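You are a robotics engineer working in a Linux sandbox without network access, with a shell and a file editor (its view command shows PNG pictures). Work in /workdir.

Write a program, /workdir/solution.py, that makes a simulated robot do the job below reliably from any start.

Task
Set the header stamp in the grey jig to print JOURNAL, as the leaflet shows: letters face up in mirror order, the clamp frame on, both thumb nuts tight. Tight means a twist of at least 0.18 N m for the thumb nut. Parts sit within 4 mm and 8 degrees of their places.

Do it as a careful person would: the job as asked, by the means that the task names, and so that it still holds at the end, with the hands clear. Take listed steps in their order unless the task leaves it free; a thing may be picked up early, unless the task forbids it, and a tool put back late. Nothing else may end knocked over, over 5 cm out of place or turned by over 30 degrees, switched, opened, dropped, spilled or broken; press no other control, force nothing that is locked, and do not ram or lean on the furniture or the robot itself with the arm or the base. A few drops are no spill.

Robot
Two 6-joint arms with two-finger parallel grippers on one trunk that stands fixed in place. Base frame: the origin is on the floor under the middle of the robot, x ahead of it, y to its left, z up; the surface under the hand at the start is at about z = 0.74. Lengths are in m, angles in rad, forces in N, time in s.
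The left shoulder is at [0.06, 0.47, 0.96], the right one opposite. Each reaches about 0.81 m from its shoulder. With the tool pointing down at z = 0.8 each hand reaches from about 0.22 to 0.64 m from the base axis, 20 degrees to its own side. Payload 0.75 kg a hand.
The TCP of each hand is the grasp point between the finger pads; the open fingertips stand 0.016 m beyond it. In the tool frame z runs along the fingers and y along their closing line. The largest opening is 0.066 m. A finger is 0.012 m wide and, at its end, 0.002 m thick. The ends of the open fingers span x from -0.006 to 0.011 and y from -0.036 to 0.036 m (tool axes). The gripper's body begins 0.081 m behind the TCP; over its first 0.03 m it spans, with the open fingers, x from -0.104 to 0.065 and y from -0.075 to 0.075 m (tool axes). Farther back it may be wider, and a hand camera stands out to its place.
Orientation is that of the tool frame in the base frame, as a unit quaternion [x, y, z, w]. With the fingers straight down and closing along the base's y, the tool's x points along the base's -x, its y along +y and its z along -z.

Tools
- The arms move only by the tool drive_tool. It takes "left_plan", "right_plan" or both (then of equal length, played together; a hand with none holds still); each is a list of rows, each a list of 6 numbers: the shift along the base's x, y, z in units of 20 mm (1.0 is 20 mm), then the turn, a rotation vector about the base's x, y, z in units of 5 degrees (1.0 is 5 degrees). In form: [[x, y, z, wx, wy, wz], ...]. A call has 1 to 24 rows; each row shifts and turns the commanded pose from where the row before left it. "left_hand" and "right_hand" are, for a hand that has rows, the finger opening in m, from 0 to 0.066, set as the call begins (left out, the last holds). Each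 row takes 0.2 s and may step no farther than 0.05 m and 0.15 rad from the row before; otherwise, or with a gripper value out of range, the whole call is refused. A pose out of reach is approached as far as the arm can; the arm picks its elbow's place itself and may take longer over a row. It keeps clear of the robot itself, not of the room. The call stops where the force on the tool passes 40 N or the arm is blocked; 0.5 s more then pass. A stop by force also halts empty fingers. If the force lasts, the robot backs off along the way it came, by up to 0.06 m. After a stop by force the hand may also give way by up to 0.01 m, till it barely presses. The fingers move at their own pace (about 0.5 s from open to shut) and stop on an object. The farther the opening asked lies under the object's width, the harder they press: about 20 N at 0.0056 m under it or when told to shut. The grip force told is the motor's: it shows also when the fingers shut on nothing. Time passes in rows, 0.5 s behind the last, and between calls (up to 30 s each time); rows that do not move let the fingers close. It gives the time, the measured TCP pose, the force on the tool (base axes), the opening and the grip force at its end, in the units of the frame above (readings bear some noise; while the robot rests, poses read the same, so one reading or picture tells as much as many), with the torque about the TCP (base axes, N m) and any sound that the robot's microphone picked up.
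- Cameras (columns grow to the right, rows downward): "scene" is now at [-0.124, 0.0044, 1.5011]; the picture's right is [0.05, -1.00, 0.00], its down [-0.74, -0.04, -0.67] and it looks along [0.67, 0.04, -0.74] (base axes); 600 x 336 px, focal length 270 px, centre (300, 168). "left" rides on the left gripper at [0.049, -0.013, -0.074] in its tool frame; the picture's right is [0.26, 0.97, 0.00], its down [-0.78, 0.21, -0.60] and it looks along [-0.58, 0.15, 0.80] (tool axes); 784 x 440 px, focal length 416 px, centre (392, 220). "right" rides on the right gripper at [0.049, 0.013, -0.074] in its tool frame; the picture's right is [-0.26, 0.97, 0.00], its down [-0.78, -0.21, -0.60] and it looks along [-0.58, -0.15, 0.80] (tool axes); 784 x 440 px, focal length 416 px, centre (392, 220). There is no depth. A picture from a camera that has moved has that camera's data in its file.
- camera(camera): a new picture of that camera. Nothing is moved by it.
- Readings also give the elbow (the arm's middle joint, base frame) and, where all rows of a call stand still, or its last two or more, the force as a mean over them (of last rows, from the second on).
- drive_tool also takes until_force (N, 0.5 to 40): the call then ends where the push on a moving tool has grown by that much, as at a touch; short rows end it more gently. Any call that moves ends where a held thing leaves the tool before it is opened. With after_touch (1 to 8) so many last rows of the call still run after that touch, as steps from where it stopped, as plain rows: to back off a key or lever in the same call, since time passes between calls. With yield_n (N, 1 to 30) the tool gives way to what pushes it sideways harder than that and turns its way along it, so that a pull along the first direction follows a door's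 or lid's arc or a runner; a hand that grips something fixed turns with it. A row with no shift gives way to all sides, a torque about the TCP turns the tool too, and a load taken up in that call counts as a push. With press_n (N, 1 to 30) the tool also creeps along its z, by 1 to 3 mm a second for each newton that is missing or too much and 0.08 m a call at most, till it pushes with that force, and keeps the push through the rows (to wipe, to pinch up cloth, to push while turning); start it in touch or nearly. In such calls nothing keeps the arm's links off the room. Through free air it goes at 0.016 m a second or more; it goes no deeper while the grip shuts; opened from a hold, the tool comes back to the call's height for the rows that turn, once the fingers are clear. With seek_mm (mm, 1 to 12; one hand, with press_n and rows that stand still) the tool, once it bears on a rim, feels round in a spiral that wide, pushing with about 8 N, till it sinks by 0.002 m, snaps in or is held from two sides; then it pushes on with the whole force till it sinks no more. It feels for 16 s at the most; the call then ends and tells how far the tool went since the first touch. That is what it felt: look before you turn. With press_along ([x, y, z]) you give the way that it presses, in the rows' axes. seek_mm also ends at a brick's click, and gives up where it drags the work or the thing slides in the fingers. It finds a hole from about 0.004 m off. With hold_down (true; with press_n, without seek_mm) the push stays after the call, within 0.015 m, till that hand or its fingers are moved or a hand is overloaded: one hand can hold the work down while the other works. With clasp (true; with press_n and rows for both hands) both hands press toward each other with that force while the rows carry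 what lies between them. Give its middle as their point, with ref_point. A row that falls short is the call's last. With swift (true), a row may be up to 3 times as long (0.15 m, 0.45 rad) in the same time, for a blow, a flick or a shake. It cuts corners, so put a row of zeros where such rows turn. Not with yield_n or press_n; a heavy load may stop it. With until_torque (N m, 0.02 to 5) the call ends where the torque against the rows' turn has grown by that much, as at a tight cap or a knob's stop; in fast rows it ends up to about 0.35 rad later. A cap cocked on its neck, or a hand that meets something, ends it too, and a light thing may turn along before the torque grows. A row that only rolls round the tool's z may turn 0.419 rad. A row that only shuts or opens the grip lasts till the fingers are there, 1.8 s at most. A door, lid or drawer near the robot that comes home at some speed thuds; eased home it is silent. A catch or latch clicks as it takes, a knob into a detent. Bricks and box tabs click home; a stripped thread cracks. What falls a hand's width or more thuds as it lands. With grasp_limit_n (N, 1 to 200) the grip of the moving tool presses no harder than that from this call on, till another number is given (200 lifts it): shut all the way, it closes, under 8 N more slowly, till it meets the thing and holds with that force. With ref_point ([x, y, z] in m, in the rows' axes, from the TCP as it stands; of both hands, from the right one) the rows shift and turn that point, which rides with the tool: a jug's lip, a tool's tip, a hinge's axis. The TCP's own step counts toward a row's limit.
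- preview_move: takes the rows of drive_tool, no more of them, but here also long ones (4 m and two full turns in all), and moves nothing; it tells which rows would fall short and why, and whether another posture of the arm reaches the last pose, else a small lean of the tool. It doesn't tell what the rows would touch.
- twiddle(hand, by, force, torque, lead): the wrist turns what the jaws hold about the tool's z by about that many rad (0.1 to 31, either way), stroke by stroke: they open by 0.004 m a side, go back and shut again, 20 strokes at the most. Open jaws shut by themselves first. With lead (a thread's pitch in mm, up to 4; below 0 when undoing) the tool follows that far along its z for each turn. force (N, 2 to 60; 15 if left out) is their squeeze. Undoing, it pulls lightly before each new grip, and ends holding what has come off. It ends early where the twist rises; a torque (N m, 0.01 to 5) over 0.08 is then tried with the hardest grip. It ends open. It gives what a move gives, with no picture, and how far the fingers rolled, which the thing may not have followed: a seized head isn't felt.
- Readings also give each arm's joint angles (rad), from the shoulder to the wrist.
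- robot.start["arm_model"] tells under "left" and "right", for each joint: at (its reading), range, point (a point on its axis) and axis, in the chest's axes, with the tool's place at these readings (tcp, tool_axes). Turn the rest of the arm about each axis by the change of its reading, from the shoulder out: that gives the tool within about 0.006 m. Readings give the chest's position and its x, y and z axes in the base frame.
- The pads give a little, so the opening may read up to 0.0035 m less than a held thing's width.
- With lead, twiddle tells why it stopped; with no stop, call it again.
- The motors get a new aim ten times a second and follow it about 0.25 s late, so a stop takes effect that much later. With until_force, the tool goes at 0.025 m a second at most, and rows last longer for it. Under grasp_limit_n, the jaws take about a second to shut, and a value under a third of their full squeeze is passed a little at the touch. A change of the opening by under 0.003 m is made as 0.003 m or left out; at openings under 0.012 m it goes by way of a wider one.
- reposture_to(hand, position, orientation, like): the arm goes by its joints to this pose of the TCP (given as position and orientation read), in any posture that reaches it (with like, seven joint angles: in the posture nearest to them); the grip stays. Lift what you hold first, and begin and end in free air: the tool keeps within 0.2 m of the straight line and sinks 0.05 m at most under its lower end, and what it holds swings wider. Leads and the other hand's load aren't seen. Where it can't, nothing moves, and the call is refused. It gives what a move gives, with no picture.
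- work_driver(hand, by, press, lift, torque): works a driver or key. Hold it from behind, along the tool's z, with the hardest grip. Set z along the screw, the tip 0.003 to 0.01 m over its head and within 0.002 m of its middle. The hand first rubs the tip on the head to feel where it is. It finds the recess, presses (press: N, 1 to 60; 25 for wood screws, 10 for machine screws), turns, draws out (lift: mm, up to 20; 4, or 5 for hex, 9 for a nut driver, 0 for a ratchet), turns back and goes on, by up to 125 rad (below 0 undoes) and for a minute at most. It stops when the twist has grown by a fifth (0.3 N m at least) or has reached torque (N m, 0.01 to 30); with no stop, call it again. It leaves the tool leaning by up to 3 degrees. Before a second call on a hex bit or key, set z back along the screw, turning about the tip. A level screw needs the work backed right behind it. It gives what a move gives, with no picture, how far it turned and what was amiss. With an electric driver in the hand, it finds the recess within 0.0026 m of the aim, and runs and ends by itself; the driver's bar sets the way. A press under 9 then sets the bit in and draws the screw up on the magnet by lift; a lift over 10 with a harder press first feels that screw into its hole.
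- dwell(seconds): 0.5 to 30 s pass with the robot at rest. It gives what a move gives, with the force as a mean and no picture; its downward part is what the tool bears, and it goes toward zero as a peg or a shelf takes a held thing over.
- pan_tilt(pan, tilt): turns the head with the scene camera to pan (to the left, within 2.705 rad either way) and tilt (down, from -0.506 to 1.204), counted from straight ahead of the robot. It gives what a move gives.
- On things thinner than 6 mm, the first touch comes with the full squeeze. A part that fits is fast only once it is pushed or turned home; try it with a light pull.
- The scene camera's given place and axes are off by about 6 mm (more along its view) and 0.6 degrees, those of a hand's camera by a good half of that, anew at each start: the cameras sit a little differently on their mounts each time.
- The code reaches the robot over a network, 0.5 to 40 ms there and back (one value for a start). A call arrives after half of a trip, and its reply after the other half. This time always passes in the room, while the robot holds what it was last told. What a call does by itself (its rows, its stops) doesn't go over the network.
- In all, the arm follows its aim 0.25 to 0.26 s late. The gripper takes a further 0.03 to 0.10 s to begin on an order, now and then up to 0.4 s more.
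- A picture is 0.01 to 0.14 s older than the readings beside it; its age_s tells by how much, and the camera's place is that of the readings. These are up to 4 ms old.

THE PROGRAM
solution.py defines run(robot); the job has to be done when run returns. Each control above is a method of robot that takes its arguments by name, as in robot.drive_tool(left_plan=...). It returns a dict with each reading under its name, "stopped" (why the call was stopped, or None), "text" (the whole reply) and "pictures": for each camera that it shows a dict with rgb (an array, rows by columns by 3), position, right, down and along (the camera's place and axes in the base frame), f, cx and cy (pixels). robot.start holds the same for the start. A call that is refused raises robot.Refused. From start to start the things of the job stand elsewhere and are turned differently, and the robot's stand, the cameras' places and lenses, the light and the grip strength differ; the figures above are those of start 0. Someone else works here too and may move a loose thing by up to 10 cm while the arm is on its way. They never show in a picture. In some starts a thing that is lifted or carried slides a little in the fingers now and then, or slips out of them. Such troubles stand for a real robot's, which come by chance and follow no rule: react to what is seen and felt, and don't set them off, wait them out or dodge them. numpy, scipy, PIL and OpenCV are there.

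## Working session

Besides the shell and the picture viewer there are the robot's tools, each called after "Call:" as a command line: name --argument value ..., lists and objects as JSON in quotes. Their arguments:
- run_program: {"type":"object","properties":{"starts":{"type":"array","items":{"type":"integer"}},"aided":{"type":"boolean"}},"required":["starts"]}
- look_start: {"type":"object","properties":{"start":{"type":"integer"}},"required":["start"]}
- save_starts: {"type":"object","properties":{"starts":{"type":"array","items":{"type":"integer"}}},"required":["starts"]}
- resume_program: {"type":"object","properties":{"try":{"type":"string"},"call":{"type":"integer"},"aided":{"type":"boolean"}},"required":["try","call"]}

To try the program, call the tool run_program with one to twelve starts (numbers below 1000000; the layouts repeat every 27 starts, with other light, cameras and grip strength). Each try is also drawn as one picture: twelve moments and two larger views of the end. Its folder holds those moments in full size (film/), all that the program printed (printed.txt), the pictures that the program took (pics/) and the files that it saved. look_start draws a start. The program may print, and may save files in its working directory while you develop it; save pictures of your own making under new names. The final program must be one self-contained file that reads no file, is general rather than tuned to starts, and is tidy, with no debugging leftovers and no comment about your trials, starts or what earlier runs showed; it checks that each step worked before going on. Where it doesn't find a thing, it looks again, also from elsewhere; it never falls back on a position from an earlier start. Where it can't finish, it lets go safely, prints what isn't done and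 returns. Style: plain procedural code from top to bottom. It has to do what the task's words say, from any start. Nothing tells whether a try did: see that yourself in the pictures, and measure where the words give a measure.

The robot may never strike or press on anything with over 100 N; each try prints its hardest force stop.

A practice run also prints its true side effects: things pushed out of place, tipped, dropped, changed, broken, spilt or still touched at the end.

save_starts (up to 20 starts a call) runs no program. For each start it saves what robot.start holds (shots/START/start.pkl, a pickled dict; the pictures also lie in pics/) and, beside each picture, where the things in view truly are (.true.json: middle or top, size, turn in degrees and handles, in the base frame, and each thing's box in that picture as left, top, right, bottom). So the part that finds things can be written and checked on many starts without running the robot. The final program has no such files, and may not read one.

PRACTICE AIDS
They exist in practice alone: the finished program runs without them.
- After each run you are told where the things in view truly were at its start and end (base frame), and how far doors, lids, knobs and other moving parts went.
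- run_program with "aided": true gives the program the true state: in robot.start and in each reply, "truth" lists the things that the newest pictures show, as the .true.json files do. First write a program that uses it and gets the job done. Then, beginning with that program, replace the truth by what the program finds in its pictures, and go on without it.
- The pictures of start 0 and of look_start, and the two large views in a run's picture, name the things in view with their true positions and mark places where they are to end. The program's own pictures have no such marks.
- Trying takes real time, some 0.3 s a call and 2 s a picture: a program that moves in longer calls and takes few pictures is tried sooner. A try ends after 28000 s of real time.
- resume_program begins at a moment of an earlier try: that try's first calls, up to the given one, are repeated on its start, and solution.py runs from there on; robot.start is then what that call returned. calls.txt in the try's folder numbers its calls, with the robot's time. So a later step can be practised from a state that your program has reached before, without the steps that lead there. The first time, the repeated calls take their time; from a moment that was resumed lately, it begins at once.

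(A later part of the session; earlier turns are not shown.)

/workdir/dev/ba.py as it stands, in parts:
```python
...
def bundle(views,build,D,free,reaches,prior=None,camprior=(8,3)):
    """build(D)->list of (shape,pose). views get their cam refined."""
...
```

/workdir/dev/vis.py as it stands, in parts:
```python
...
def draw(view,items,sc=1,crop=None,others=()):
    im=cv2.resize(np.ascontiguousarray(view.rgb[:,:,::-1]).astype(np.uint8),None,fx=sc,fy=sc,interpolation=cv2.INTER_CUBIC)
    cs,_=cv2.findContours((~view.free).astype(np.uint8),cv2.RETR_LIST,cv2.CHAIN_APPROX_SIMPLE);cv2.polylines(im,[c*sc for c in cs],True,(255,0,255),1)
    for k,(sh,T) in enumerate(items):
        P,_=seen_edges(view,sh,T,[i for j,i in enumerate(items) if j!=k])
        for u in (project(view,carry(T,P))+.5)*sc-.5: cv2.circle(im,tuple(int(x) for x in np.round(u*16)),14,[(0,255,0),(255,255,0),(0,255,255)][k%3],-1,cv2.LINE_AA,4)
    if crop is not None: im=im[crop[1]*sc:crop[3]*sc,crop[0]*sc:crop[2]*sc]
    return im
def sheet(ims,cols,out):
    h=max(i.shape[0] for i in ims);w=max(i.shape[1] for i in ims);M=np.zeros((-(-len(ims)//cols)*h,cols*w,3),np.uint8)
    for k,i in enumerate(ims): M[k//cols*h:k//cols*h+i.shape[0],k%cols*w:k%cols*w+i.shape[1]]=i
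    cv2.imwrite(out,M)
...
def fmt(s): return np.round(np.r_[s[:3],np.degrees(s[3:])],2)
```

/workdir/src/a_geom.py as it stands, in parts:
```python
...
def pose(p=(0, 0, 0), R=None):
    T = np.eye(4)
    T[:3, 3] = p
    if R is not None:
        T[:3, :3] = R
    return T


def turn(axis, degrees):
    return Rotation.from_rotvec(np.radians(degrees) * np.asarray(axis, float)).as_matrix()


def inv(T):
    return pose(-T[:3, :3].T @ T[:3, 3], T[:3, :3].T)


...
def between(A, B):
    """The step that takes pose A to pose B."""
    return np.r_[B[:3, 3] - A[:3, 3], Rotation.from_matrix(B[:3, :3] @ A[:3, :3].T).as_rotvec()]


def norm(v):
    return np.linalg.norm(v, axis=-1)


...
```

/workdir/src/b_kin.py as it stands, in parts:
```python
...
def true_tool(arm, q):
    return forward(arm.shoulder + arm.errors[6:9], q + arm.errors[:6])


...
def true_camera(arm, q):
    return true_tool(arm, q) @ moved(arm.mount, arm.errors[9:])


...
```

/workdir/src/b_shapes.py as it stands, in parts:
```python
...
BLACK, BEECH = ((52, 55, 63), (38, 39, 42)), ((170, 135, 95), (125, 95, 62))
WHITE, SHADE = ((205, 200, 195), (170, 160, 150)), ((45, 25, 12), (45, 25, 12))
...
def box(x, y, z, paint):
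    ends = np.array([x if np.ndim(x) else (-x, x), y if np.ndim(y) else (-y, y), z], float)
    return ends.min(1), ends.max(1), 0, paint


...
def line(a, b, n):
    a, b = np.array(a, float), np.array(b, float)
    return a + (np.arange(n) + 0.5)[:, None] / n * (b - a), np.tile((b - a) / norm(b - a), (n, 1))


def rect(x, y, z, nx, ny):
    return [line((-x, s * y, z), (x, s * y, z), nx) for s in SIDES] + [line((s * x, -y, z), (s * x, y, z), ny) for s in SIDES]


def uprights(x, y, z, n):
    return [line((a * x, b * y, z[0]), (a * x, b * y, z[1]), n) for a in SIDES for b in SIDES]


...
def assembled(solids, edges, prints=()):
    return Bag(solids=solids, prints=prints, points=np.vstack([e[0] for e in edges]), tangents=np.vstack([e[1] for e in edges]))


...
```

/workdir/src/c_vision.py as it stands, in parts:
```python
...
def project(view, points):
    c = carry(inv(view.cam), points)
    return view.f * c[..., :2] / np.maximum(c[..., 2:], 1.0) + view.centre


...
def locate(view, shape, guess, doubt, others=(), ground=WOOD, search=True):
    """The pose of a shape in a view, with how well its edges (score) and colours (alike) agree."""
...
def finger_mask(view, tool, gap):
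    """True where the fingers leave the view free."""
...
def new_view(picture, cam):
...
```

```bash
cd /workdir; cat src/b_shapes.py src/c_vision.py
```

```text
# ---------------------------------------------------------------- the parts' shapes (origin: middle of the underside)

INK = 5
WOOD, RED = (195, 150, 100), (175, 42, 42)
BRASS, GREY = ((165, 125, 40), (115, 70, 18)), ((75, 80, 90), (55, 58, 62))
WALNUT, STEEL = ((105, 72, 58), (70, 45, 32)), ((185, 185, 190), (165, 165, 168))
BLACK, BEECH = ((52, 55, 63), (38, 39, 42)), ((170, 135, 95), (125, 95, 62))
WHITE, SHADE = ((205, 200, 195), (170, 160, 150)), ((45, 25, 12), (45, 25, 12))
SIDES = (-1, 1)
FLOOR, RIM, POCKET_END, STUD_Y, STUD_TOP = 30.0, 38.0, 56.9, 92.1, 58.0


def box(x, y, z, paint):
    ends = np.array([x if np.ndim(x) else (-x, x), y if np.ndim(y) else (-y, y), z], float)
    return ends.min(1), ends.max(1), 0, paint


def post(y, radius, z, paint):
    return np.array([-radius, y - radius, z[0]], float), np.array([radius, y + radius, z[1]], float), radius, paint


def line(a, b, n):
    a, b = np.array(a, float), np.array(b, float)
    return a + (np.arange(n) + 0.5)[:, None] / n * (b - a), np.tile((b - a) / norm(b - a), (n, 1))


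def rect(x, y, z, nx, ny):
    return [line((-x, s * y, z), (x, s * y, z), nx) for s in SIDES] + [line((s * x, -y, z), (s * x, y, z), ny) for s in SIDES]


def uprights(x, y, z, n):
    return [line((a * x, b * y, z[0]), (a * x, b * y, z[1]), n) for a in SIDES for b in SIDES]


def ring(y, radius, z, n):
    a = np.arange(n) * 2 * np.pi / n
    return np.c_[radius * np.cos(a), y + radius * np.sin(a), z + 0 * a], np.c_[-np.sin(a), np.cos(a), 0 * a]


def assembled(solids, edges, prints=()):
    return Bag(solids=solids, prints=prints, points=np.vstack([e[0] for e in edges]), tangents=np.vstack([e[1] for e in edges]))


def stamp_shape():
    solids = [box(31.55, 115.6, (0, 18), GREY), box(22.3, 106.3, (18, FLOOR), WALNUT), box(12, 138, (0, 3.6), GREY)]
    edges = (rect(19.5, 61.9, RIM, 16, 40) + rect(19.5, 61.9, FLOOR, 12, 30) + uprights(19.5, 61.9, (FLOOR, RIM), 3)
             + rect(14.45, POCKET_END, FLOOR, 12, 30) + rect(14.45, POCKET_END, 36.55, 8, 20) + rect(15.6, 58.05, RIM, 8, 20)
             + rect(31.55, 115.6, 18, 14, 40) + rect(12, 138, 3.6, 7, 0))
    for s in SIDES:
        for x, y, top in ((14.45, POCKET_END, 36.55), (15.6, 58.05, RIM)):
            solids += [box((s * x, s * 19.5), 61.9, (FLOOR, top), BRASS), box(19.5, (s * y, s * 61.9), (FLOOR, top), BRASS)]
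        solids += [post(s * STUD_Y, 11, (FLOOR, RIM), BRASS), post(s * STUD_Y, 3, (RIM, STUD_TOP - 1), STEEL),
                   post(s * 128.4, 4.5, (3.6, 6.5), STEEL)]
        edges += [ring(s * STUD_Y, 11, RIM, 28), ring(s * STUD_Y, 11, FLOOR, 28), ring(s * STUD_Y, 2, STUD_TOP, 10),
                  ring(s * 128.4, 4.5, 6.5, 12)] + [line((a * 12, s * 117, 3.6), (a * 12, s * 137, 3.6), 6) for a in SIDES]
    return assembled(solids, edges)


def frame_shape():
    solids, edges = [], uprights(19.9, 106, (0.2, 7.7), 3)
    for z in (0.2, 7.7):
        edges += rect(19.9, 106, z, 14, 50) + rect(10.95, 57.85, z, 8, 30)
    for s in SIDES:
        solids += [box((s * 10.95, s * 19.9), 106, (0.2, 7.7), BLACK), box(19.9, (s * 57.85, s * 106), (0.2, 7.7), BLACK)]
        edges += [ring(s * STUD_Y, 3.7, 7.7, 14)]
    return assembled(solids, edges)


STAMP, FRAME = stamp_shape(), frame_shape()
FINGER_PARTS = [np.array([[x, y, z] for x, y, z in ((5, 0, 16.5), (-5, 0, 16.5), (5, 2, 16.5), (-5, 2, 16.5), (21, 0, -45),
                                                    (-18, 0, -45), (21, 21, -45), (-18, 21, -45))], float),
                np.array([[x, y, z] for y in (0, 26) for x, z in ((20, -43), (25.5, -48), (28, -55), (27, -62), (-10, -62),
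                                                                   (-10, -45))], float)]


# ---------------------------------------------------------------- fitting shapes to pictures

def project(view, points):
    c = carry(inv(view.cam), points)
    return view.f * c[..., :2] / np.maximum(c[..., 2:], 1.0) + view.centre


def rays(view, pixels):
    pixels = np.asarray(pixels, float)
    return np.concatenate([(pixels - view.centre) / view.f, np.ones(pixels.shape[:-1] + (1,))], -1) @ view.cam[:3, :3].T


def on_level(view, pixels, z):
    d = rays(view, pixels)
    return view.cam[:3, 3] + d * ((z - view.cam[2, 3]) / np.minimum(d[..., 2], -1e-3))[..., None]


def sample(image, pixels):
    pixels = pixels.astype(np.float32)
    flat = pixels.reshape(len(pixels), -1, 2)
    out = cv2.remap(image, flat, None, cv2.INTER_LINEAR, borderMode=cv2.BORDER_REPLICATE)
    return out.reshape(pixels.shape[:-1] + image.shape[2:])


def in_view(view, pixels):
    u, v = np.round(pixels).astype(int).reshape(-1, 2).T
    h, w = view.free.shape
    ok = (u >= 2) & (u < w - 2) & (v >= 2) & (v < h - 2)
    ok[ok] = view.free[v[ok], u[ok]]
    return ok.reshape(pixels.shape[:-1])


def cast(shape, T, eye, directions):
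    """Where rays from the eye first meet a shape (inf where they miss), and its colour there."""
    o = carry(inv(T), eye)
    d = directions @ T[:3, :3]
    d = np.where(np.abs(d) < 1e-9, 1e-9, d)
    depth, colour = np.full(len(d), np.inf), np.zeros((len(d), 3))
    for low, high, radius, (top, side) in shape.solids:
        a, b = (low - o) / d, (high - o) / d
        near, far = np.minimum(a, b), np.maximum(a, b)
        if radius:
            e = o[:2] - (low + high)[:2] / 2
            aa, bb = (d[:, :2] ** 2).sum(1), d[:, :2] @ e
            square = bb ** 2 - aa * (e @ e - radius ** 2)
            root = np.sqrt(np.abs(square)) * np.sign(square)
            near[:, :2], far[:, :2] = ((-bb - root) / aa)[:, None], ((-bb + root) / aa)[:, None]
        enter = near.max(1)
        hit = (enter < far.min(1)) & (enter > 0) & (enter < depth)
        depth[hit] = enter[hit]
        colour[hit] = np.where((near[hit, 2] >= enter[hit])[:, None], top, side)
    for z, ink, paint in shape.prints:
        reach = (z - o[2]) / d[:, 2]
        cell = np.round((o[:2] + d[:, :2] * np.clip(reach, -1e4, 1e4)[:, None]) * INK + len(ink) / 2).astype(int)
        hit = (reach > 0) & (reach < depth) & ((cell >= 0) & (cell < len(ink))).all(1)
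        hit[hit] = ink[cell[hit, 1], cell[hit, 0]] > 0
        depth[hit], colour[hit] = reach[hit], paint
    return depth, colour


def seen_edges(view, shape, T, others=()):
    """The points on a shape's edges that the view can show, with their tangents, in the shape's axes."""
    eye = view.cam[:3, 3]
    points, tangents = [shape.points], [shape.tangents]
    for low, high, radius, _ in shape.solids:
        if radius:
            middle = (low + high) / 2
            e = (carry(inv(T), eye) - middle)[:2]
            for side in (-1, 1):
                a = np.arctan2(e[1], e[0]) + side * np.arccos(min(1.0, radius / (norm(e) + 1e-9)))
                z = np.arange(low[2] + 1, high[2] - 0.9, 1.5)
                points.append(np.outer(z, Z) + [middle[0] + radius * np.cos(a), middle[1] + radius * np.sin(a), 0])
                tangents.append(np.tile(Z, (len(z), 1)))
    points, tangents = np.vstack(points), np.vstack(tangents)
    world = carry(T, points)
    ok = in_view(view, project(view, world)) & (carry(inv(view.cam), world)[:, 2] > 25)
    points, tangents, d = points[ok], tangents[ok], world[ok] - eye
    ok = np.ones(len(d), bool)
    for other, place in [(shape, T), *others]:
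        ok &= cast(other, place, eye, d)[0] > 1 - 0.6 / norm(d)
    return points[ok], tangents[ok]


def edge_steps(view, T, points, tangents):
    """Pixels and normals of edge points, and how a step of the pose moves each along its normal."""
    world = carry(T, points)
    pixels = project(view, world)
    along = project(view, world + 0.2 * tangents @ T[:3, :3].T) - pixels
    along /= norm(along)[:, None] + 1e-9
    normals = np.c_[-along[:, 1], along[:, 0]]
    c = carry(inv(view.cam), world)
    slope = np.c_[normals, -(normals * c[:, :2]).sum(1) / c[:, 2]] * view.f / c[:, 2:] @ view.cam[:3, :3].T
    return pixels, normals, np.c_[slope, np.cross(world - T[:3, 3], slope)]


def nearest_edges(view, pixels, normals, reach):
    """For each point the offset to the likeliest picture edge along its normal, and that edge's weight."""
    offsets = np.arange(-np.ceil(reach) - 1, np.ceil(reach) + 1.1, 0.5)
    line = pixels[:, None] + offsets[None, :, None] * normals[:, None]
    across = np.c_[-normals[:, 1], normals[:, 0]][:, None]
    profile = sum(sample(view.tone, line + k * across) for k in (-1.5, 0, 1.5)) / 3
    rise = norm(profile[:, 2:] - profile[:, :-2])
    offsets, inner = offsets[2:-2], rise[:, 1:-1]
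    peak = (inner >= rise[:, :-2]) & (inner > rise[:, 2:]) & in_view(view, line[:, 2:-2])
    worth = peak * inner / (inner + 8 * view.grain) * np.exp(-0.5 * (offsets / (0.7 * reach)) ** 2)
    k, n = worth.argmax(1), np.arange(len(pixels))
    a, b, c = rise[n, k], rise[n, k + 1], rise[n, k + 2]
    found = offsets[k] + 0.25 * np.clip((a - c) / np.minimum(a - 2 * b + c, -1e-6), -1, 1)
    return found, np.where(worth[n, k] > 0, b ** 2 / (b ** 2 + (2.5 * view.grain) ** 2), 0)


def fit_edges(view, shape, T, guess, doubt, others=(), reaches=(5, 4, 3, 2.5, 2, 1.5, 1.5)):
    """Refines pose T so that the shape's edges lie on the picture's. guess and doubt are its prior."""
    prior = np.linalg.inv(doubt)
    fit = Bag(pose=T, score=0.0, count=0, known=np.zeros((6, 6)))
    for n, reach in enumerate(reaches):
        if n % 3 == 0:
            points, tangents = seen_edges(view, shape, fit.pose, others)
            if len(points) < 12:
                return Bag(pose=T, score=0.0, count=0, known=np.zeros((6, 6)))
        pixels, normals, J = edge_steps(view, fit.pose, points, tangents)
        offset, strength = nearest_edges(view, pixels, normals, reach)
        step = np.zeros(6)
        for _ in range(4):
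            rest = offset - J @ step
            w = strength / (1 + (rest / (0.4 * reach)) ** 2) ** 2 / (1 + reach ** 2 / 2)
            fit.known = J.T * w @ J
            step = np.linalg.solve(fit.known + prior, J.T @ (w * offset) - prior @ between(guess, fit.pose))
        fit.pose = moved(fit.pose, step)
        fit.score, fit.count = float(np.mean(strength * np.exp(-0.5 * (rest / 0.8) ** 2))), len(points)
    return fit


def painted(view, shape, T, others, ground):
    """Points spread over a shape's picture and a border round it, with the colours expected there."""
    outline = project(view, carry(T, shape.points))
    low, high = outline.min(0), outline.max(0)
    border = 0.12 * (high - low).min() + 3
    low, high = np.maximum(low - border, 0), np.minimum(high + border, view.free.shape[::-1])
    if (high - low).min() < 6:
        return np.zeros((0, 3)), np.zeros((0, 3))
    pixels = low + np.random.default_rng(0).random((2500, 2)) * (high - low)
    pixels = pixels[in_view(view, pixels)]
    eye, d = view.cam[:3, 3], rays(view, pixels)
    depth, colour = cast(shape, T, eye, d)
    on = np.isfinite(depth)
    if on.sum() < 20:
        return np.zeros((0, 3)), np.zeros((0, 3))
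    apart, nearest = cKDTree(pixels[on]).query(pixels)
    depth, colour[~on] = depth[on][nearest], ground if ground is not None else 0
    keep = on | ((apart < border) & (ground is not None))
    for other, place in others:
        keep &= cast(other, place, eye, d)[0] > np.where(on, depth, 1e9)
    return carry(inv(T), eye + d * depth[:, None])[keep][:450], colour[keep][:450]


def channels(rgb):
    """Lightness, redness and yellowness on a logarithmic scale."""
    mix = np.array([[0.15, 1, 0.3], [0.25, -1, 0.7], [0.05, 0, -1]], np.float32)
    return np.log(np.asarray(rgb, np.float32) + 14) @ mix


def likeness(view, image, points, colours, poses):
    """How well the picture shows these colours at these points, for each pose (1 at best)."""
    pixels = project(view, np.einsum("hij,nj->hni", poses[:, :3, :3], points) + poses[:, None, :3, 3])
    w = in_view(view, pixels)[..., None].astype(np.float32)
    seen, wanted, n = sample(image, pixels), channels(colours)[None], w.sum(1, keepdims=True) + 1e-3
    seen, wanted = w * (seen - (w * seen).sum(1, keepdims=True) / n), w * (wanted - (w * wanted).sum(1, keepdims=True) / n)
    size = np.sqrt((seen ** 2).sum((1, 2)) * (wanted ** 2).sum((1, 2))) + 1e-3
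    return (seen * wanted).sum((1, 2)) / size * np.sqrt(w.mean((1, 2)))


def match_colours(view, shape, guess, doubt, others, ground):
    """Searches round the guess for the pose at which the shape's colours match the picture best."""
    rng = np.random.default_rng(1)
    prior, middle, width = np.linalg.inv(doubt), np.zeros(6), 1.5 * doubt
    for n, (count, blur) in enumerate(((900, 2), (350, 2), (250, 1), (200, 1), (200, 0), (200, 0))):
        if n % 2 == 0:
            points, colours = painted(view, shape, moved(guess, middle), others, ground)
            if len(points) < 40:
                return guess
        steps = middle + rng.standard_normal((count, 6)) @ np.linalg.cholesky(width).T
        poses = np.tile(guess, (count, 1, 1))
        poses[:, :3, 3] += steps[:, :3]
        poses[:, :3, :3] = Rotation.from_rotvec(steps[:, 3:]).as_matrix() @ guess[:3, :3]
        worth = likeness(view, view.colours[blur], points, colours, poses) - 0.002 * (steps @ prior * steps).sum(1)
        best = steps[np.argsort(-worth)[:20]]
        weights = np.linspace(1, 0.2, 20) ** 2
        middle, width = np.average(best, 0, weights), 1.2 * np.cov(best.T, aweights=weights) + 0.03 * width
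    return moved(guess, middle)


def locate(view, shape, guess, doubt, others=(), ground=WOOD, search=True):
    """The pose of a shape in a view, with how well its edges (score) and colours (alike) agree."""
    starts = [guess] + ([match_colours(view, shape, guess, doubt, others, ground)] if search else [])
    fits = [fit_edges(view, shape, T, guess, doubt, others) for T in starts]
    for fit in fits:
        points, colours = painted(view, shape, fit.pose, others, ground)
        fit.alike = float(likeness(view, view.colours[0], points, colours, fit.pose[None])[0]) if len(points) >= 40 else 0.0
    return max(fits, key=lambda fit: fit.score + fit.alike)


def finger_mask(view, tool, gap):
    """True where the fingers leave the view free."""
    hidden = np.zeros(view.rgb.shape[:2], np.uint8)
    for side in (-1, 1):
        for part in FINGER_PARTS:
            corners = project(view, carry(tool, (part + [0, gap / 2, 0]) * [1, side, 1]))
            cv2.fillConvexPoly(hidden, cv2.convexHull(np.round(np.clip(corners, -4000, 4000)).astype(np.int32)), 1)
    return cv2.dilate(hidden, np.ones((7, 7), np.uint8)) == 0


def new_view(picture, cam):
    rgb = np.asarray(picture["rgb"], np.float32)
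    view = Bag(rgb=rgb, cam=cam, f=picture["f"], centre=np.array([picture["cx"], picture["cy"]]) - 0.5)
    view.tone = cv2.GaussianBlur(np.sqrt(rgb + 8), (0, 0), 0.7)
    view.grain = max(0.035, float(np.median(norm(np.diff(view.tone[::3], axis=1)))))
    view.colours = [cv2.GaussianBlur(channels(rgb), (0, 0), blur) for blur in (1.0, 2.0, 4.0)]
    view.free = np.ones(rgb.shape[:2], bool)
    return view
```

```bash
cd /workdir; cat dev/cal.py dev/vis.py dev/mont.py; cat /tmp/l3.py; cat dev/e4.py
```

```text
def calibrated(run,skip=()):
    """world + views from a 006-style log"""
    L=pickle.load(open(f'runs/{run}/log.pkl','rb'))
    t=[t for t in L[0]['r']['truth'] if t['name']=='header stamp block'][0];g=pose((t['centre'][0]*1000,t['centre'][1]*1000,740))
    world=Bag(stamp=Bag(first=g,pose=g),sights=[],arms=[])
    for h,s in SHOULDER_SIDE.items():
        e=[e for e in L if e['tag']=='pic' and e['h']==h][0]
        world.arms.append(Bag(name=h,shoulder=np.array([60,470*s,960.]),errors=np.zeros(15),mount=inv(e['tool'])@camof(e['pic'])))
    calibrate(world)
    P=[e for e in L if e['tag']=='pic' and e['what']=='stamp']
    for h in (0,1):
      arm=world.arms[h];S=[e for e in P if e['h']==arm.name]
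      for i in (8,7,9,2,3,10,0,1,4,5,6,11,12):
        e=S[i];v=new_view(e['pic'],true_camera(arm,e['q']));v.free=finger_mask(v,true_tool(arm,e['q']),66)
        J=stamp_steps(world,arm,e['q']);doubt=J@world.doubt@J.T+spread(.6,.25)
        f=locate(v,STAMP,world.stamp.pose,doubt,search=np.trace(doubt[:3,:3])>6)
        f2=fit_edges(v,STAMP,f.pose,f.pose,doubt+spread(1,.5),reaches=(2,1.5,1.5))
        print(arm.name,i,'sd',fmt(np.sqrt(np.diag(doubt))),'miss',fmt(between(world.stamp.pose,f2.pose)),round(f2.score,2),round(f.alike,2))
        if f2.score>.6:
            world.sights.append(Bag(arm=arm,q=e['q'],pose=inv(v.cam)@f2.pose,known=np.linalg.inv(np.linalg.inv(2*f2.known+1e-4*np.eye(6))+spread(.2,.08)),misfit=0));calibrate(world)
    print([round(s.misfit,1) for s in world.sights]);print(fmt(between(g,world.stamp.pose)))
    for a in world.arms: print(a.errors*np.r_[[1e3]*6,[1]*6,[1e3]*3])
    return world,L
import json,pickle,sys,time,glob
def loadpic(f):
    d=json.load(open(f[:-4]+'.json'));d['rgb']=cv2.imread(f)[:,:,::-1];return d
def camof(d): return pose(np.array(d['position'])*1000,Rotation.from_matrix(np.array([d['right'],d['down'],d['along']]).T).as_matrix())
def draw(view,items,sc=1,crop=None,others=()):
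    im=cv2.resize(np.ascontiguousarray(view.rgb[:,:,::-1]).astype(np.uint8),None,fx=sc,fy=sc,interpolation=cv2.INTER_CUBIC)
    cs,_=cv2.findContours((~view.free).astype(np.uint8),cv2.RETR_LIST,cv2.CHAIN_APPROX_SIMPLE);cv2.polylines(im,[c*sc for c in cs],True,(255,0,255),1)
    for k,(sh,T) in enumerate(items):
        P,_=seen_edges(view,sh,T,[i for j,i in enumerate(items) if j!=k])
        for u in (project(view,carry(T,P))+.5)*sc-.5: cv2.circle(im,tuple(int(x) for x in np.round(u*16)),14,[(0,255,0),(255,255,0),(0,255,255)][k%3],-1,cv2.LINE_AA,4)
    if crop is not None: im=im[crop[1]*sc:crop[3]*sc,crop[0]*sc:crop[2]*sc]
    return im
def sheet(ims,cols,out):
    h=max(i.shape[0] for i in ims);w=max(i.shape[1] for i in ims);M=np.zeros((-(-len(ims)//cols)*h,cols*w,3),np.uint8)
    for k,i in enumerate(ims): M[k//cols*h:k//cols*h+i.shape[0],k%cols*w:k%cols*w+i.shape[1]]=i
    cv2.imwrite(out,M)
np.set_printoptions(precision=2,suppress=True,linewidth=200)
def fmt(s): return np.round(np.r_[s[:3],np.degrees(s[3:])],2)
import sys,cv2,numpy as np
# usage: mont.py out cols scale files...
out,cols,sc=sys.argv[1],int(sys.argv[2]),float(sys.argv[3])
ims=[]
for f in sys.argv[4:]:
    crop=None
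    if '@' in f:
        f,c=f.split('@'); crop=[int(v) for v in c.split(',')]
    im=cv2.imread(f)
    if crop: im=im[crop[1]:crop[3],crop[0]:crop[2]]
    im=cv2.resize(im,None,fx=sc,fy=sc,interpolation=cv2.INTER_CUBIC if sc>1 else cv2.INTER_AREA)
    cv2.putText(im,'/'.join(f.split('/')[-3:]).replace('pics/','').replace('.png',''),(3,12),0,0.4,(0,255,255),1)
    ims.append(im)
h=max(i.shape[0] for i in ims);w=max(i.shape[1] for i in ims)
rows=(len(ims)+cols-1)//cols
M=np.zeros((rows*h,cols*w,3),np.uint8)
for k,i in enumerate(ims): M[k//cols*h:k//cols*h+i.shape[0],k%cols*w:k%cols*w+i.shape[1]]=i
cv2.imwrite(out,M)
for f in ('src/a_geom.py','src/b_kin.py','dev/shapes0.py','src/c_vision.py','dev/vis.py','dev/ba.py'): exec(open(f).read())
from scipy.optimize import least_squares
L=pickle.load(open('runs/006_start15/log.pkl','rb'))
L7=pickle.load(open('runs/006_start17/log.pkl','rb'))
L5=pickle.load(open('runs/005_start25/log.pkl','rb'))
for k,e in enumerate(L7):
    if e['tag']=='pic' and e['what']!='stamp': print(k,e['h'],e['what']['name'],e['what']['centre'],e['what']['size'],e['what']['yaw'])
D=dict(fx=14.,fz=5.,bx=10.,bz=30.5,pz=31.,pi=.2,wJ=12.,wO=18.,wU=16.,wR=16.,wN=17.,wA=18.,wL=14.)
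def letter(d,n):
    w=d['w'+n]/2;d=Bag(**d)
    S=[box(d.fx,w,(0,d.fz),BEECH),box(d.bx,w,(d.fz,d.bz),BEECH),box(d.bx-d.pi,w-d.pi,(d.bz,d.pz),WHITE)]
    E=rect(d.fx,w,0,20,12)+rect(d.fx,w,d.fz,0,12)+ups(d.fx,w,0,d.fz,4)+ups(d.bx,w,d.fz,d.bz,14)+rect(d.bx-d.pi,w-d.pi,d.pz,18,14)
    E+=[line((a*d.bx,b*w,d.fz),(a*d.fx,b*w,d.fz),3) for a in (-1,1) for b in (-1,1)]
    return shape(S,E)
names={89:'N',91:'N',93:'A',95:'A',97:'L',99:'L',200:'O',202:'O',204:'U',206:'U',208:'R',210:'R'}
views=[];order='JOURNAL'
def add(e,n):
    t=e['what'];v=new_view(e['pic'],camof(e['pic']));v.free=finger_mask(v,e['tool'],66)
    g=pose((t['centre'][0]*1000,t['centre'][1]*1000,744),turn(Z,t['yaw']+90))
    sh=letter(D,n);sh.solids[-1]=box(10,D['w'+n]/2,(30.5,31),((215,150,150),(170,160,150)))
    f=locate(v,sh,g,spread(6,2.5),ground=(90,165,170) if e['h']=='left' else (110,135,185))
    print(n,fmt(between(g,f.pose)),round(f.score,2),round(f.alike,2))
    v.cam=inv(f.pose)@v.cam;v.only=[order.index(n)];v.n=n;views.append(v)
for k,n in names.items(): add(L[k],n)
W={0.012:'J',0.018:'A',0.014:'L',0.017:'N'}
for k,e in enumerate(L7):
    if e['tag']=='pic' and e['what']!='stamp' and e['what']['size'][0]==0.012: add(e,'J')
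build=lambda d:[(letter(d,n),np.eye(4)) for n in order]
D=bundle(views,build,D,[k for k in D if k not in('fx','bz','pi')],[4,3,3,2,2,1.5,1.5,1.5],camprior=(20,10))
ims=[]
for v in views:
    c=project(v,[0,0,18.]).astype(int);c=np.clip(c,62,[784-62,440-62]);ims.append(draw(v,[build(D)[v.only[0]]],3,(c[0]-62,c[1]-62,c[0]+62,c[1]+62)))
sheet(ims,5,'v/a.png');pickle.dump((D,views),open('/tmp/let.pkl','wb'))
import pickle
DOWN=turn(Y,180)
LOG=[]
def reading(arm,r):
    arm.tool=pose(np.array(r[arm.name+'_position'])*1000,Rotation.from_quat(r[arm.name+'_orientation']).as_matrix());arm.last=r
    s=-SHOULDER_SIDE[arm.name];arm.q=np.array(r[arm.name+'_joint angles'])[[0,1,3,4,5,6]]*[s,1,1,s,1,s]
def send(robot,arms,cs,tag,**kw):
    plans={}
    for arm,c in zip(arms,cs):
        rows=[];a=arm.command
        for q in c:
            T=forward(arm,q);s=between(a,T);rows.append(list(s[:3]/20)+list(np.degrees(s[3:])/5));a=T
        arm.command=a;arm.c=c[-1];plans[arm.name+'_plan']=rows
    r=robot.drive_tool(**plans,**kw)
    for arm in arms:
        reading(arm,r);LOG.append(dict(tag=tag,h=arm.name,c=arm.c,q=arm.q,r=r,tool=arm.tool,n=len(c)))
    if 'reach' in r['text'] or r['stopped']: print(tag,r['stopped'],[l for l in r['text'].split('\n') if 'reach' in l])
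def step(robot,arms,d,tag,n=1,hold=0):
    send(robot,arms,[[a.c+np.array(d)*1e-3*min(k,n)/n for k in range(1,n+1+hold)] for a in arms],tag)
def rep(robot,arm,c,tag):
    T=forward(arm,c);s=-SHOULDER_SIDE[arm.name];like=list(np.insert(c*[s,1,1,s,1,s],2,0))
    r=robot.reposture_to(hand=arm.name,position=list(T[:3,3]/1000),orientation=list(Rotation.from_matrix(T[:3,:3]).as_quat()),like=like);reading(arm,r);arm.command=T;arm.c=c
    LOG.append(dict(tag=tag,h=arm.name,c=arm.c,q=arm.q,r=r,tool=arm.tool,n=0))
def run(robot):
    arms=[]
    for h,s in SHOULDER_SIDE.items():
        arm=Bag(name=h,shoulder=np.array([60,470*s,960.]));arms.append(arm)
    rep(robot,arms[0],joints(arms[0],pose((400,280,860),DOWN)),'rep')
    rep(robot,arms[1],joints(arms[1],pose((465,-30,860),turn(X,20)@turn(Z,90)@DOWN)),'rep')
    ill=np.array([0,.5,-1,0,.9,0])
    for k in range(4): step(robot,arms,[0]*6,'zero')
    for n in (1,5):
        for k in range(8): step(robot,arms,ill*90*(-1)**k,'ab%d'%n,n)
    for size,cnt in ((4,24),(-4,36),(12,12),(-12,12)):
        for k in range(cnt): step(robot,arms,ill*size,'ill%d'%size)
    for j,size,cnt in ((1,3,16),(1,-3,22),(1,3,20),(2,3,14),(2,-3,14),(4,2,12),(4,-2,12),(0,1,12),(0,-1,12)):
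        for k in range(cnt): step(robot,arms,np.eye(6)[j]*size,'j%d'%j)
    for size,cnt in ((10,10),(-10,10)):
        for k in range(cnt):
            for a in arms: rep(robot,a,a.c+ill*size*1e-3,'rep%d'%size)
    pickle.dump(LOG,open('log.pkl','wb'))
```

View /workdir/start0/pics/000_scene.png

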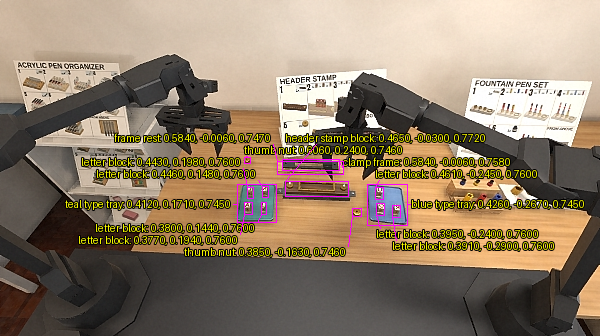

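```bash
cd /workdir; cat dev/ba.py; cat > /tmp/m1.py <<'EOF'
for f in ('src/a_geom.py','src/b_kin.py','src/b_shapes.py','src/c_vision.py','dev/vis.py'): exec(open(f).read())
W=pickle.load(open('/tmp/k4.pkl','rb'))
print(type(W),len(W))
L=pickle.load(open('runs/006_start15/log.pkl','rb'))
w=W[0] if isinstance(W,list) else list(W.values())[0]
print(w.stamp)
ims=[]
for k in (89,91,93,95,97,99,200,202,204,206,208,210,102,106,110):
    e=L[k];arm=w.arms[0 if e['h']=='left' else 1];v=new_view(e['pic'],true_camera(arm,e['q']))
    t=e['what'];c=project(v,np.array(t['centre'])*1000).astype(int);print(k,t['name'],t['centre'],t['size'],t['yaw'],c,norm(v.cam[:3,3]-np.array(t['centre'])*1000))
    c=np.clip(c,62,[784-62,440-62]);ims.append(cv2.resize(np.ascontiguousarray(e['pic']['rgb'][c[1]-62:c[1]+62,c[0]-62:c[0]+62,::-1]),None,fx=2.6,fy=2.6,interpolation=cv2.INTER_CUBIC))
sheet(ims,5,'v/a.png')
EOF
python3 /tmp/m1.py
```

```text
def seen_idx(view,sh,T,others):
    w=carry(T,sh.points);ok=in_view(view,project(view,w))&(carry(inv(view.cam),w)[:,2]>25);d=w-view.cam[:3,3]
    for o,p in [(sh,T),*others]: ok&=cast(o,p,view.cam[:3,3],d)[0]>1-.6/norm(d)
    return np.flatnonzero(ok)
def bundle(views,build,D,free,reaches,prior=None,camprior=(8,3)):
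    """build(D)->list of (shape,pose). views get their cam refined."""
    cam0=[v.cam.copy() for v in views];n=len(free)
    for reach in reaches:
        items=build(D);base=[carry(T,s.points) for s,T in items];dP=[]
        for k in free:
            dP.append([(carry(T,s.points)-b)/0.01 for (s,T),b in zip(build({**D,k:D[k]+0.01}),base)])
        rows=[];
        for vi,v in enumerate(views):
            for ii,(s,T) in enumerate(items):
                if hasattr(v,'only') and ii not in v.only: continue
                idx=seen_idx(v,s,T,[it for j,it in enumerate(items) if j!=ii and (not hasattr(v,'only') or j in v.only)])
                if len(idx)<3: continue
                px,nr,J=edge_steps(v,T,s.points[idx],s.tangents[idx]);off,st=nearest_edges(v,px,nr,reach)
                A=np.zeros((len(idx),n+6*len(views)))
                for k in range(n): A[:,k]=(J[:,:3]*dP[k][ii][idx]).sum(1)
                A[:,n+6*vi:n+6*vi+6]=-np.c_[J[:,:3],np.cross(base[ii][idx]-v.cam[:3,3],J[:,:3])]
                rows.append((A,off,st))
        A,off,st=[np.concatenate(x) for x in zip(*rows)];x=np.zeros(A.shape[1])
        Pd=np.r_[[1/2.0**2]*n,np.tile(1/np.diag(spread(*camprior)),len(views))];x0=np.r_[np.zeros(n),np.concatenate([between(v.cam,c) for v,c in zip(views,cam0)])]
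        for it in range(6):
            r=off-A@x;w=st/(1+(r/(.4*reach))**2)**2;H=A.T*w@A+np.diag(Pd);x=np.linalg.solve(H,A.T@(w*off)+Pd*x0)
        for k in range(n): D[free[k]]+=x[k]
        for vi,v in enumerate(views): v.cam=moved(v.cam,x[n+6*vi:][:6])
        print(reach,'med',np.median(np.abs(r)).round(3),'in',np.mean(np.abs(r)<.7).round(3))
    sd=np.sqrt(np.diag(np.linalg.inv(H)))[:n]
    print(' '.join(f'{k}={D[k]:.2f}({s:.2f})' for k,s in zip(free,sd)))
    return D
<class 'dict'> 2
namespace(first=array([[  1.,   0.,   0., 465.],
       [  0.,   1.,   0.,  20.],
       [  0.,   0.,   1., 740.],
       [  0.,   0.,   0.,   1.]]), pose=array([[  1.  ,  -0.  ,   0.  , 464.96],
       [  0.  ,   1.  ,   0.  ,  20.02],
       [  0.  ,   0.  ,   1.  , 740.  ],
       [  0.  ,   0.  ,   0.  ,   1.  ]]))
89 letter block [0.485, 0.241, 0.76] [0.017, 0.028, 0.033] -90.0 [395 114] 145.29366071454467
91 letter block [0.485, 0.241, 0.76] [0.017, 0.028, 0.033] -90.0 [365 175] 144.02184230857313
93 letter block [0.419, 0.291, 0.76] [0.018, 0.028, 0.033] -90.0 [407 130] 139.16157914746577
95 letter block [0.419, 0.291, 0.76] [0.018, 0.028, 0.033] -90.0 [367 176] 146.36902233529486
97 letter block [0.485, 0.291, 0.76] [0.014, 0.028, 0.033] -90.0 [411 137] 135.4147238443381
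99 letter block [0.485, 0.291, 0.76] [0.014, 0.028, 0.033] -90.0 [367 179] 144.99819944011367
200 letter block [0.435, -0.165, 0.76] [0.018, 0.028, 0.033] -102.0 [381 128] 130.45054035969028
202 letter block [0.435, -0.165, 0.76] [0.018, 0.028, 0.033] -102.0 [427 192] 139.2112122400512
204 letter block [0.5, -0.178, 0.76] [0.016, 0.028, 0.033] -102.0 [382 141] 128.8229936031414
206 letter block [0.5, -0.178, 0.76] [0.016, 0.028, 0.033] -102.0 [425 192] 138.90107642115663
208 letter block [0.425, -0.214, 0.76] [0.016, 0.028, 0.033] -102.0 [384 126] 133.2945580350998
210 letter block [0.425, -0.214, 0.76] [0.016, 0.028, 0.033] -102.0 [426 192] 140.66740793432825
102 thumb nut [0.572, 0.247, 0.746] [0.026, 0.026, 0.013] -120.0 [374  92] 107.298955409525
106 thumb nut [0.572, 0.247, 0.746] [0.026, 0.026, 0.013] -120.0 [374 118] 114.26553729789732
110 thumb nut [0.572, 0.247, 0.746] [0.026, 0.026, 0.013] -120.0 [374 134] 119.94739366377902
```

View /workdir/v/a.png

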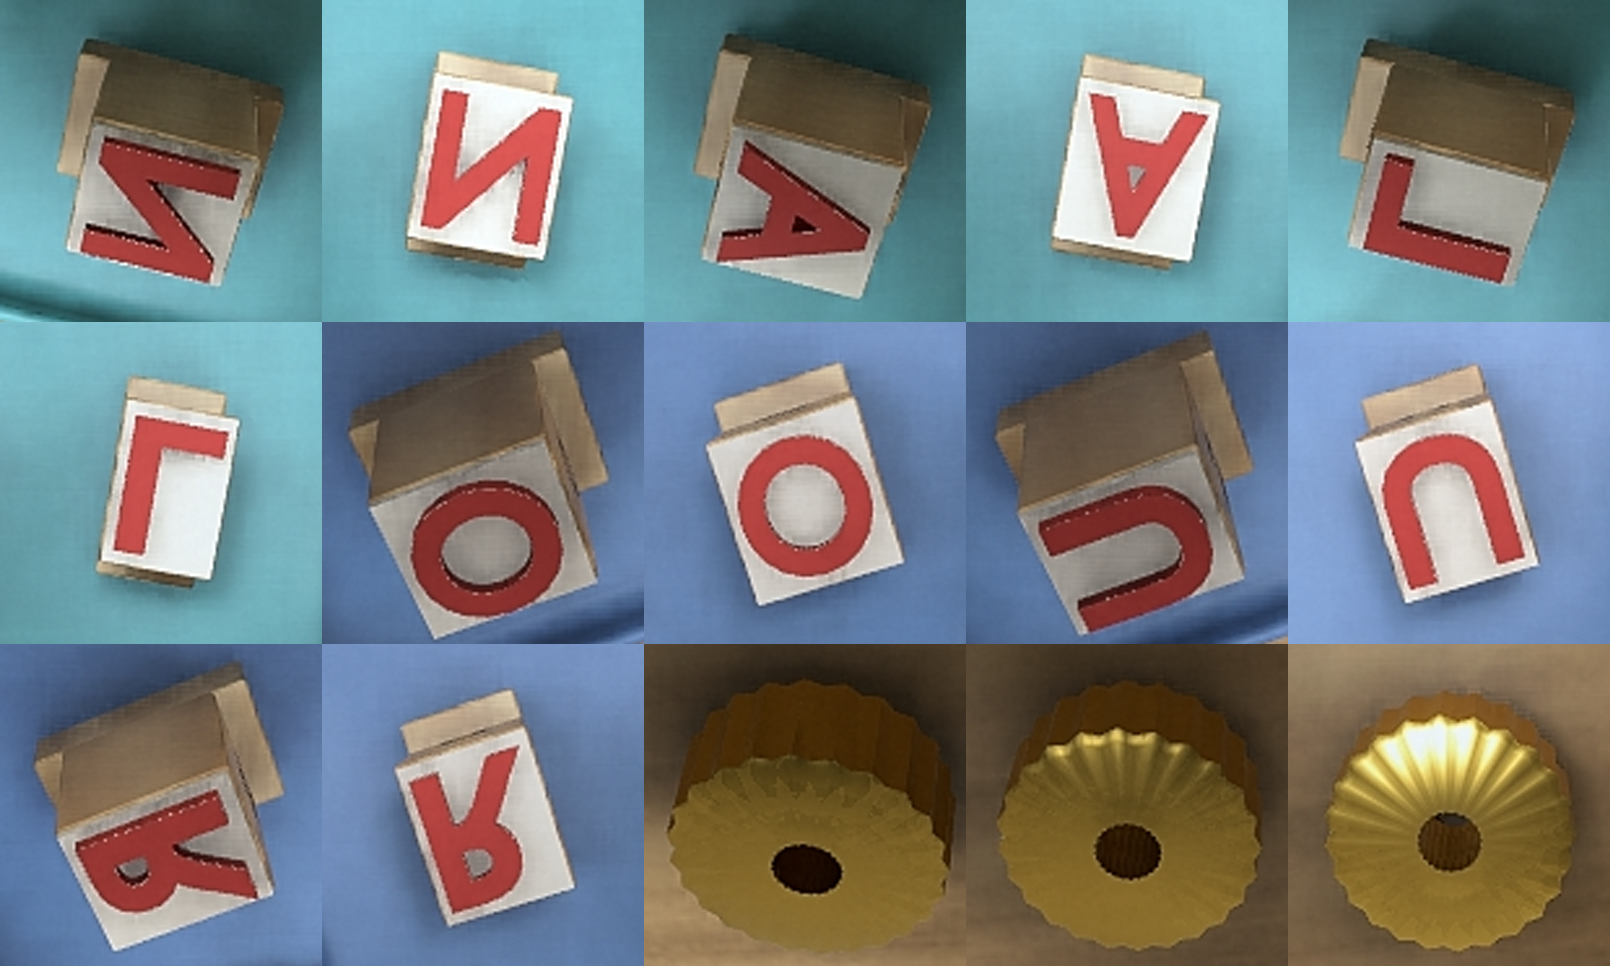

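```bash
cd /workdir; cat > /tmp/m2.py <<'EOF'
for f in ('src/a_geom.py','src/b_kin.py','src/b_shapes.py','src/c_vision.py','dev/vis.py','dev/ba.py'): exec(open(f).read())
W=pickle.load(open('/tmp/k4.pkl','rb'));print(W.keys())
D=dict(fx=14.,fz=5.,bx=10.,bz=30.5,pz=31.,pi=.2,wJ=12.,wO=18.,wU=16.,wR=16.,wN=17.,wA=18.,wL=14.)
def letter(d,n):
    w=d['w'+n]/2;d=Bag(**d)
    S=[box(d.fx,w,(0,d.fz),BEECH),box(d.bx,w,(d.fz,d.bz),BEECH),box(d.bx-d.pi,w-d.pi,(d.bz,d.pz),WHITE)]
    E=rect(d.fx,w,0,20,12)+rect(d.fx,w,d.fz,0,12)+uprights(d.fx,w,(0,d.fz),4)+uprights(d.bx,w,(d.fz,d.bz),14)+rect(d.bx-d.pi,w-d.pi,d.pz,18,14)
    E+=[line((a*d.bx,b*w,d.fz),(a*d.fx,b*w,d.fz),3) for a in (-1,1) for b in (-1,1)]
    return assembled(S,E)
views=[];order='JOURNAL'
def add(w,e,n):
    arm=w.arms[0 if e['h']=='left' else 1]
    t=e['what'];v=new_view(e['pic'],true_camera(arm,e['q']));v.free=finger_mask(v,true_tool(arm,e['q']),66)
    g=pose((t['centre'][0]*1000,t['centre'][1]*1000,744),turn(Z,t['yaw']+90))
    sh=letter(D,n);sh.solids[-1]=box(10,D['w'+n]/2,(30.5,31),((215,150,150),(170,160,150)))
    f=locate(v,sh,g,np.diag(np.r_[2,2,.3,.003,.003,.03]**2),ground=(90,165,170) if e['h']=='left' else (110,135,185))
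    print(n,fmt(between(g,f.pose)),round(f.score,2),round(f.alike,2))
    v.cam=inv(f.pose)@v.cam;v.only=[order.index(n)];v.n=n;views.append(v)
for run,names in (('006_start15',{89:'N',91:'N',93:'A',95:'A',97:'L',99:'L',200:'O',202:'O',204:'U',206:'U',208:'R',210:'R'}),('006_start17',{89:'J',91:'J',190:'O',192:'O',194:'U',196:'U',198:'R',200:'R'})):
    L=pickle.load(open(f'runs/{run}/log.pkl','rb'))
    for k,n in names.items(): add(W[run],L[k],n)
build=lambda d:[(letter(d,n),np.eye(4)) for n in order]
D=bundle(views,build,D,[k for k in D if k not in('bz','pi')],[3,3,2,2,1.5,1.5,1.5],camprior=(.3,.1))
ims=[]
for v in views:
    c=project(v,[0,0,18.]).astype(int);c=np.clip(c,62,[784-62,440-62]);ims.append(draw(v,[build(D)[v.only[0]]],3,(c[0]-62,c[1]-62,c[0]+62,c[1]+62)))
sheet(ims,5,'v/a.png');pickle.dump((D,views),open('/tmp/let.pkl','wb'))
EOF
python3 /tmp/m2.py
```

```text
dict_keys(['006_start15', '006_start17'])
N [ 0.01 -0.04 -0.04  0.01 -0.    0.04] 0.74 0.78
N [ 0.02 -0.18 -0.02  0.01  0.01  0.14] 0.92 0.75
A [-0.19 -0.55 -0.03  0.01  0.    0.02] 0.76 0.78
A [ 0.14  0.49 -0.01  0.    0.    0.22] 0.73 0.71
L [ 0.08  0.09 -0.06  0.01 -0.01  0.15] 0.77 0.8
L [ 0.08  0.18 -0.05  0.05 -0.02  0.49] 0.83 0.7
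O [ 0.36  0.19 -0.16 -0.01 -0.03  0.01] 0.8 0.77
O [ 0.37 -0.14 -0.08 -0.03 -0.08  0.54] 0.87 0.72
U [-0.06 -0.31 -0.03 -0.03  0.    0.66] 0.74 0.74
U [ 0.1  -0.57 -0.03 -0.01 -0.07  0.25] 0.78 0.7
R [ 0.07  0.25 -0.1   0.01 -0.01  0.14] 0.78 0.77
R [ 0.63 -0.11 -0.07 -0.04 -0.07  0.68] 0.85 0.71
J [-0.16  0.44 -0.01 -0.03 -0.01  0.09] 0.65 0.81
J [ 0.2   0.01  0.05  0.01  0.03 -0.06] 0.69 0.71
O [-0.31 -0.07 -0.18  0.02 -0.02 -0.19] 0.75 0.76
O [-0.02  0.18 -0.1  -0.   -0.03  0.53] 0.85 0.69
U [-0.16 -0.31 -0.01 -0.05 -0.05  0.63] 0.75 0.74
U [-0.33 -0.18 -0.04 -0.03 -0.    0.13] 0.66 0.67
R [-0.8   0.15 -0.17  0.02 -0.02 -0.3 ] 0.73 0.76
R [-0.8   0.39 -0.05 -0.01  0.02  0.43] 0.8 0.69
3 med 0.23 in 0.847
3 med 0.22 in 0.865
2 med 0.205 in 0.865
2 med 0.205 in 0.861
1.5 med 0.197 in 0.863
1.5 med 0.199 in 0.865
1.5 med 0.195 in 0.86
fx=13.96(0.02) fz=7.39(0.13) bx=9.94(0.01) pz=31.02(0.09) wJ=12.03(0.08) wO=17.87(0.06) wU=16.38(0.06) wR=15.90(0.06) wN=16.82(0.09) wA=17.42(0.08) wL=13.70(0.07)
```

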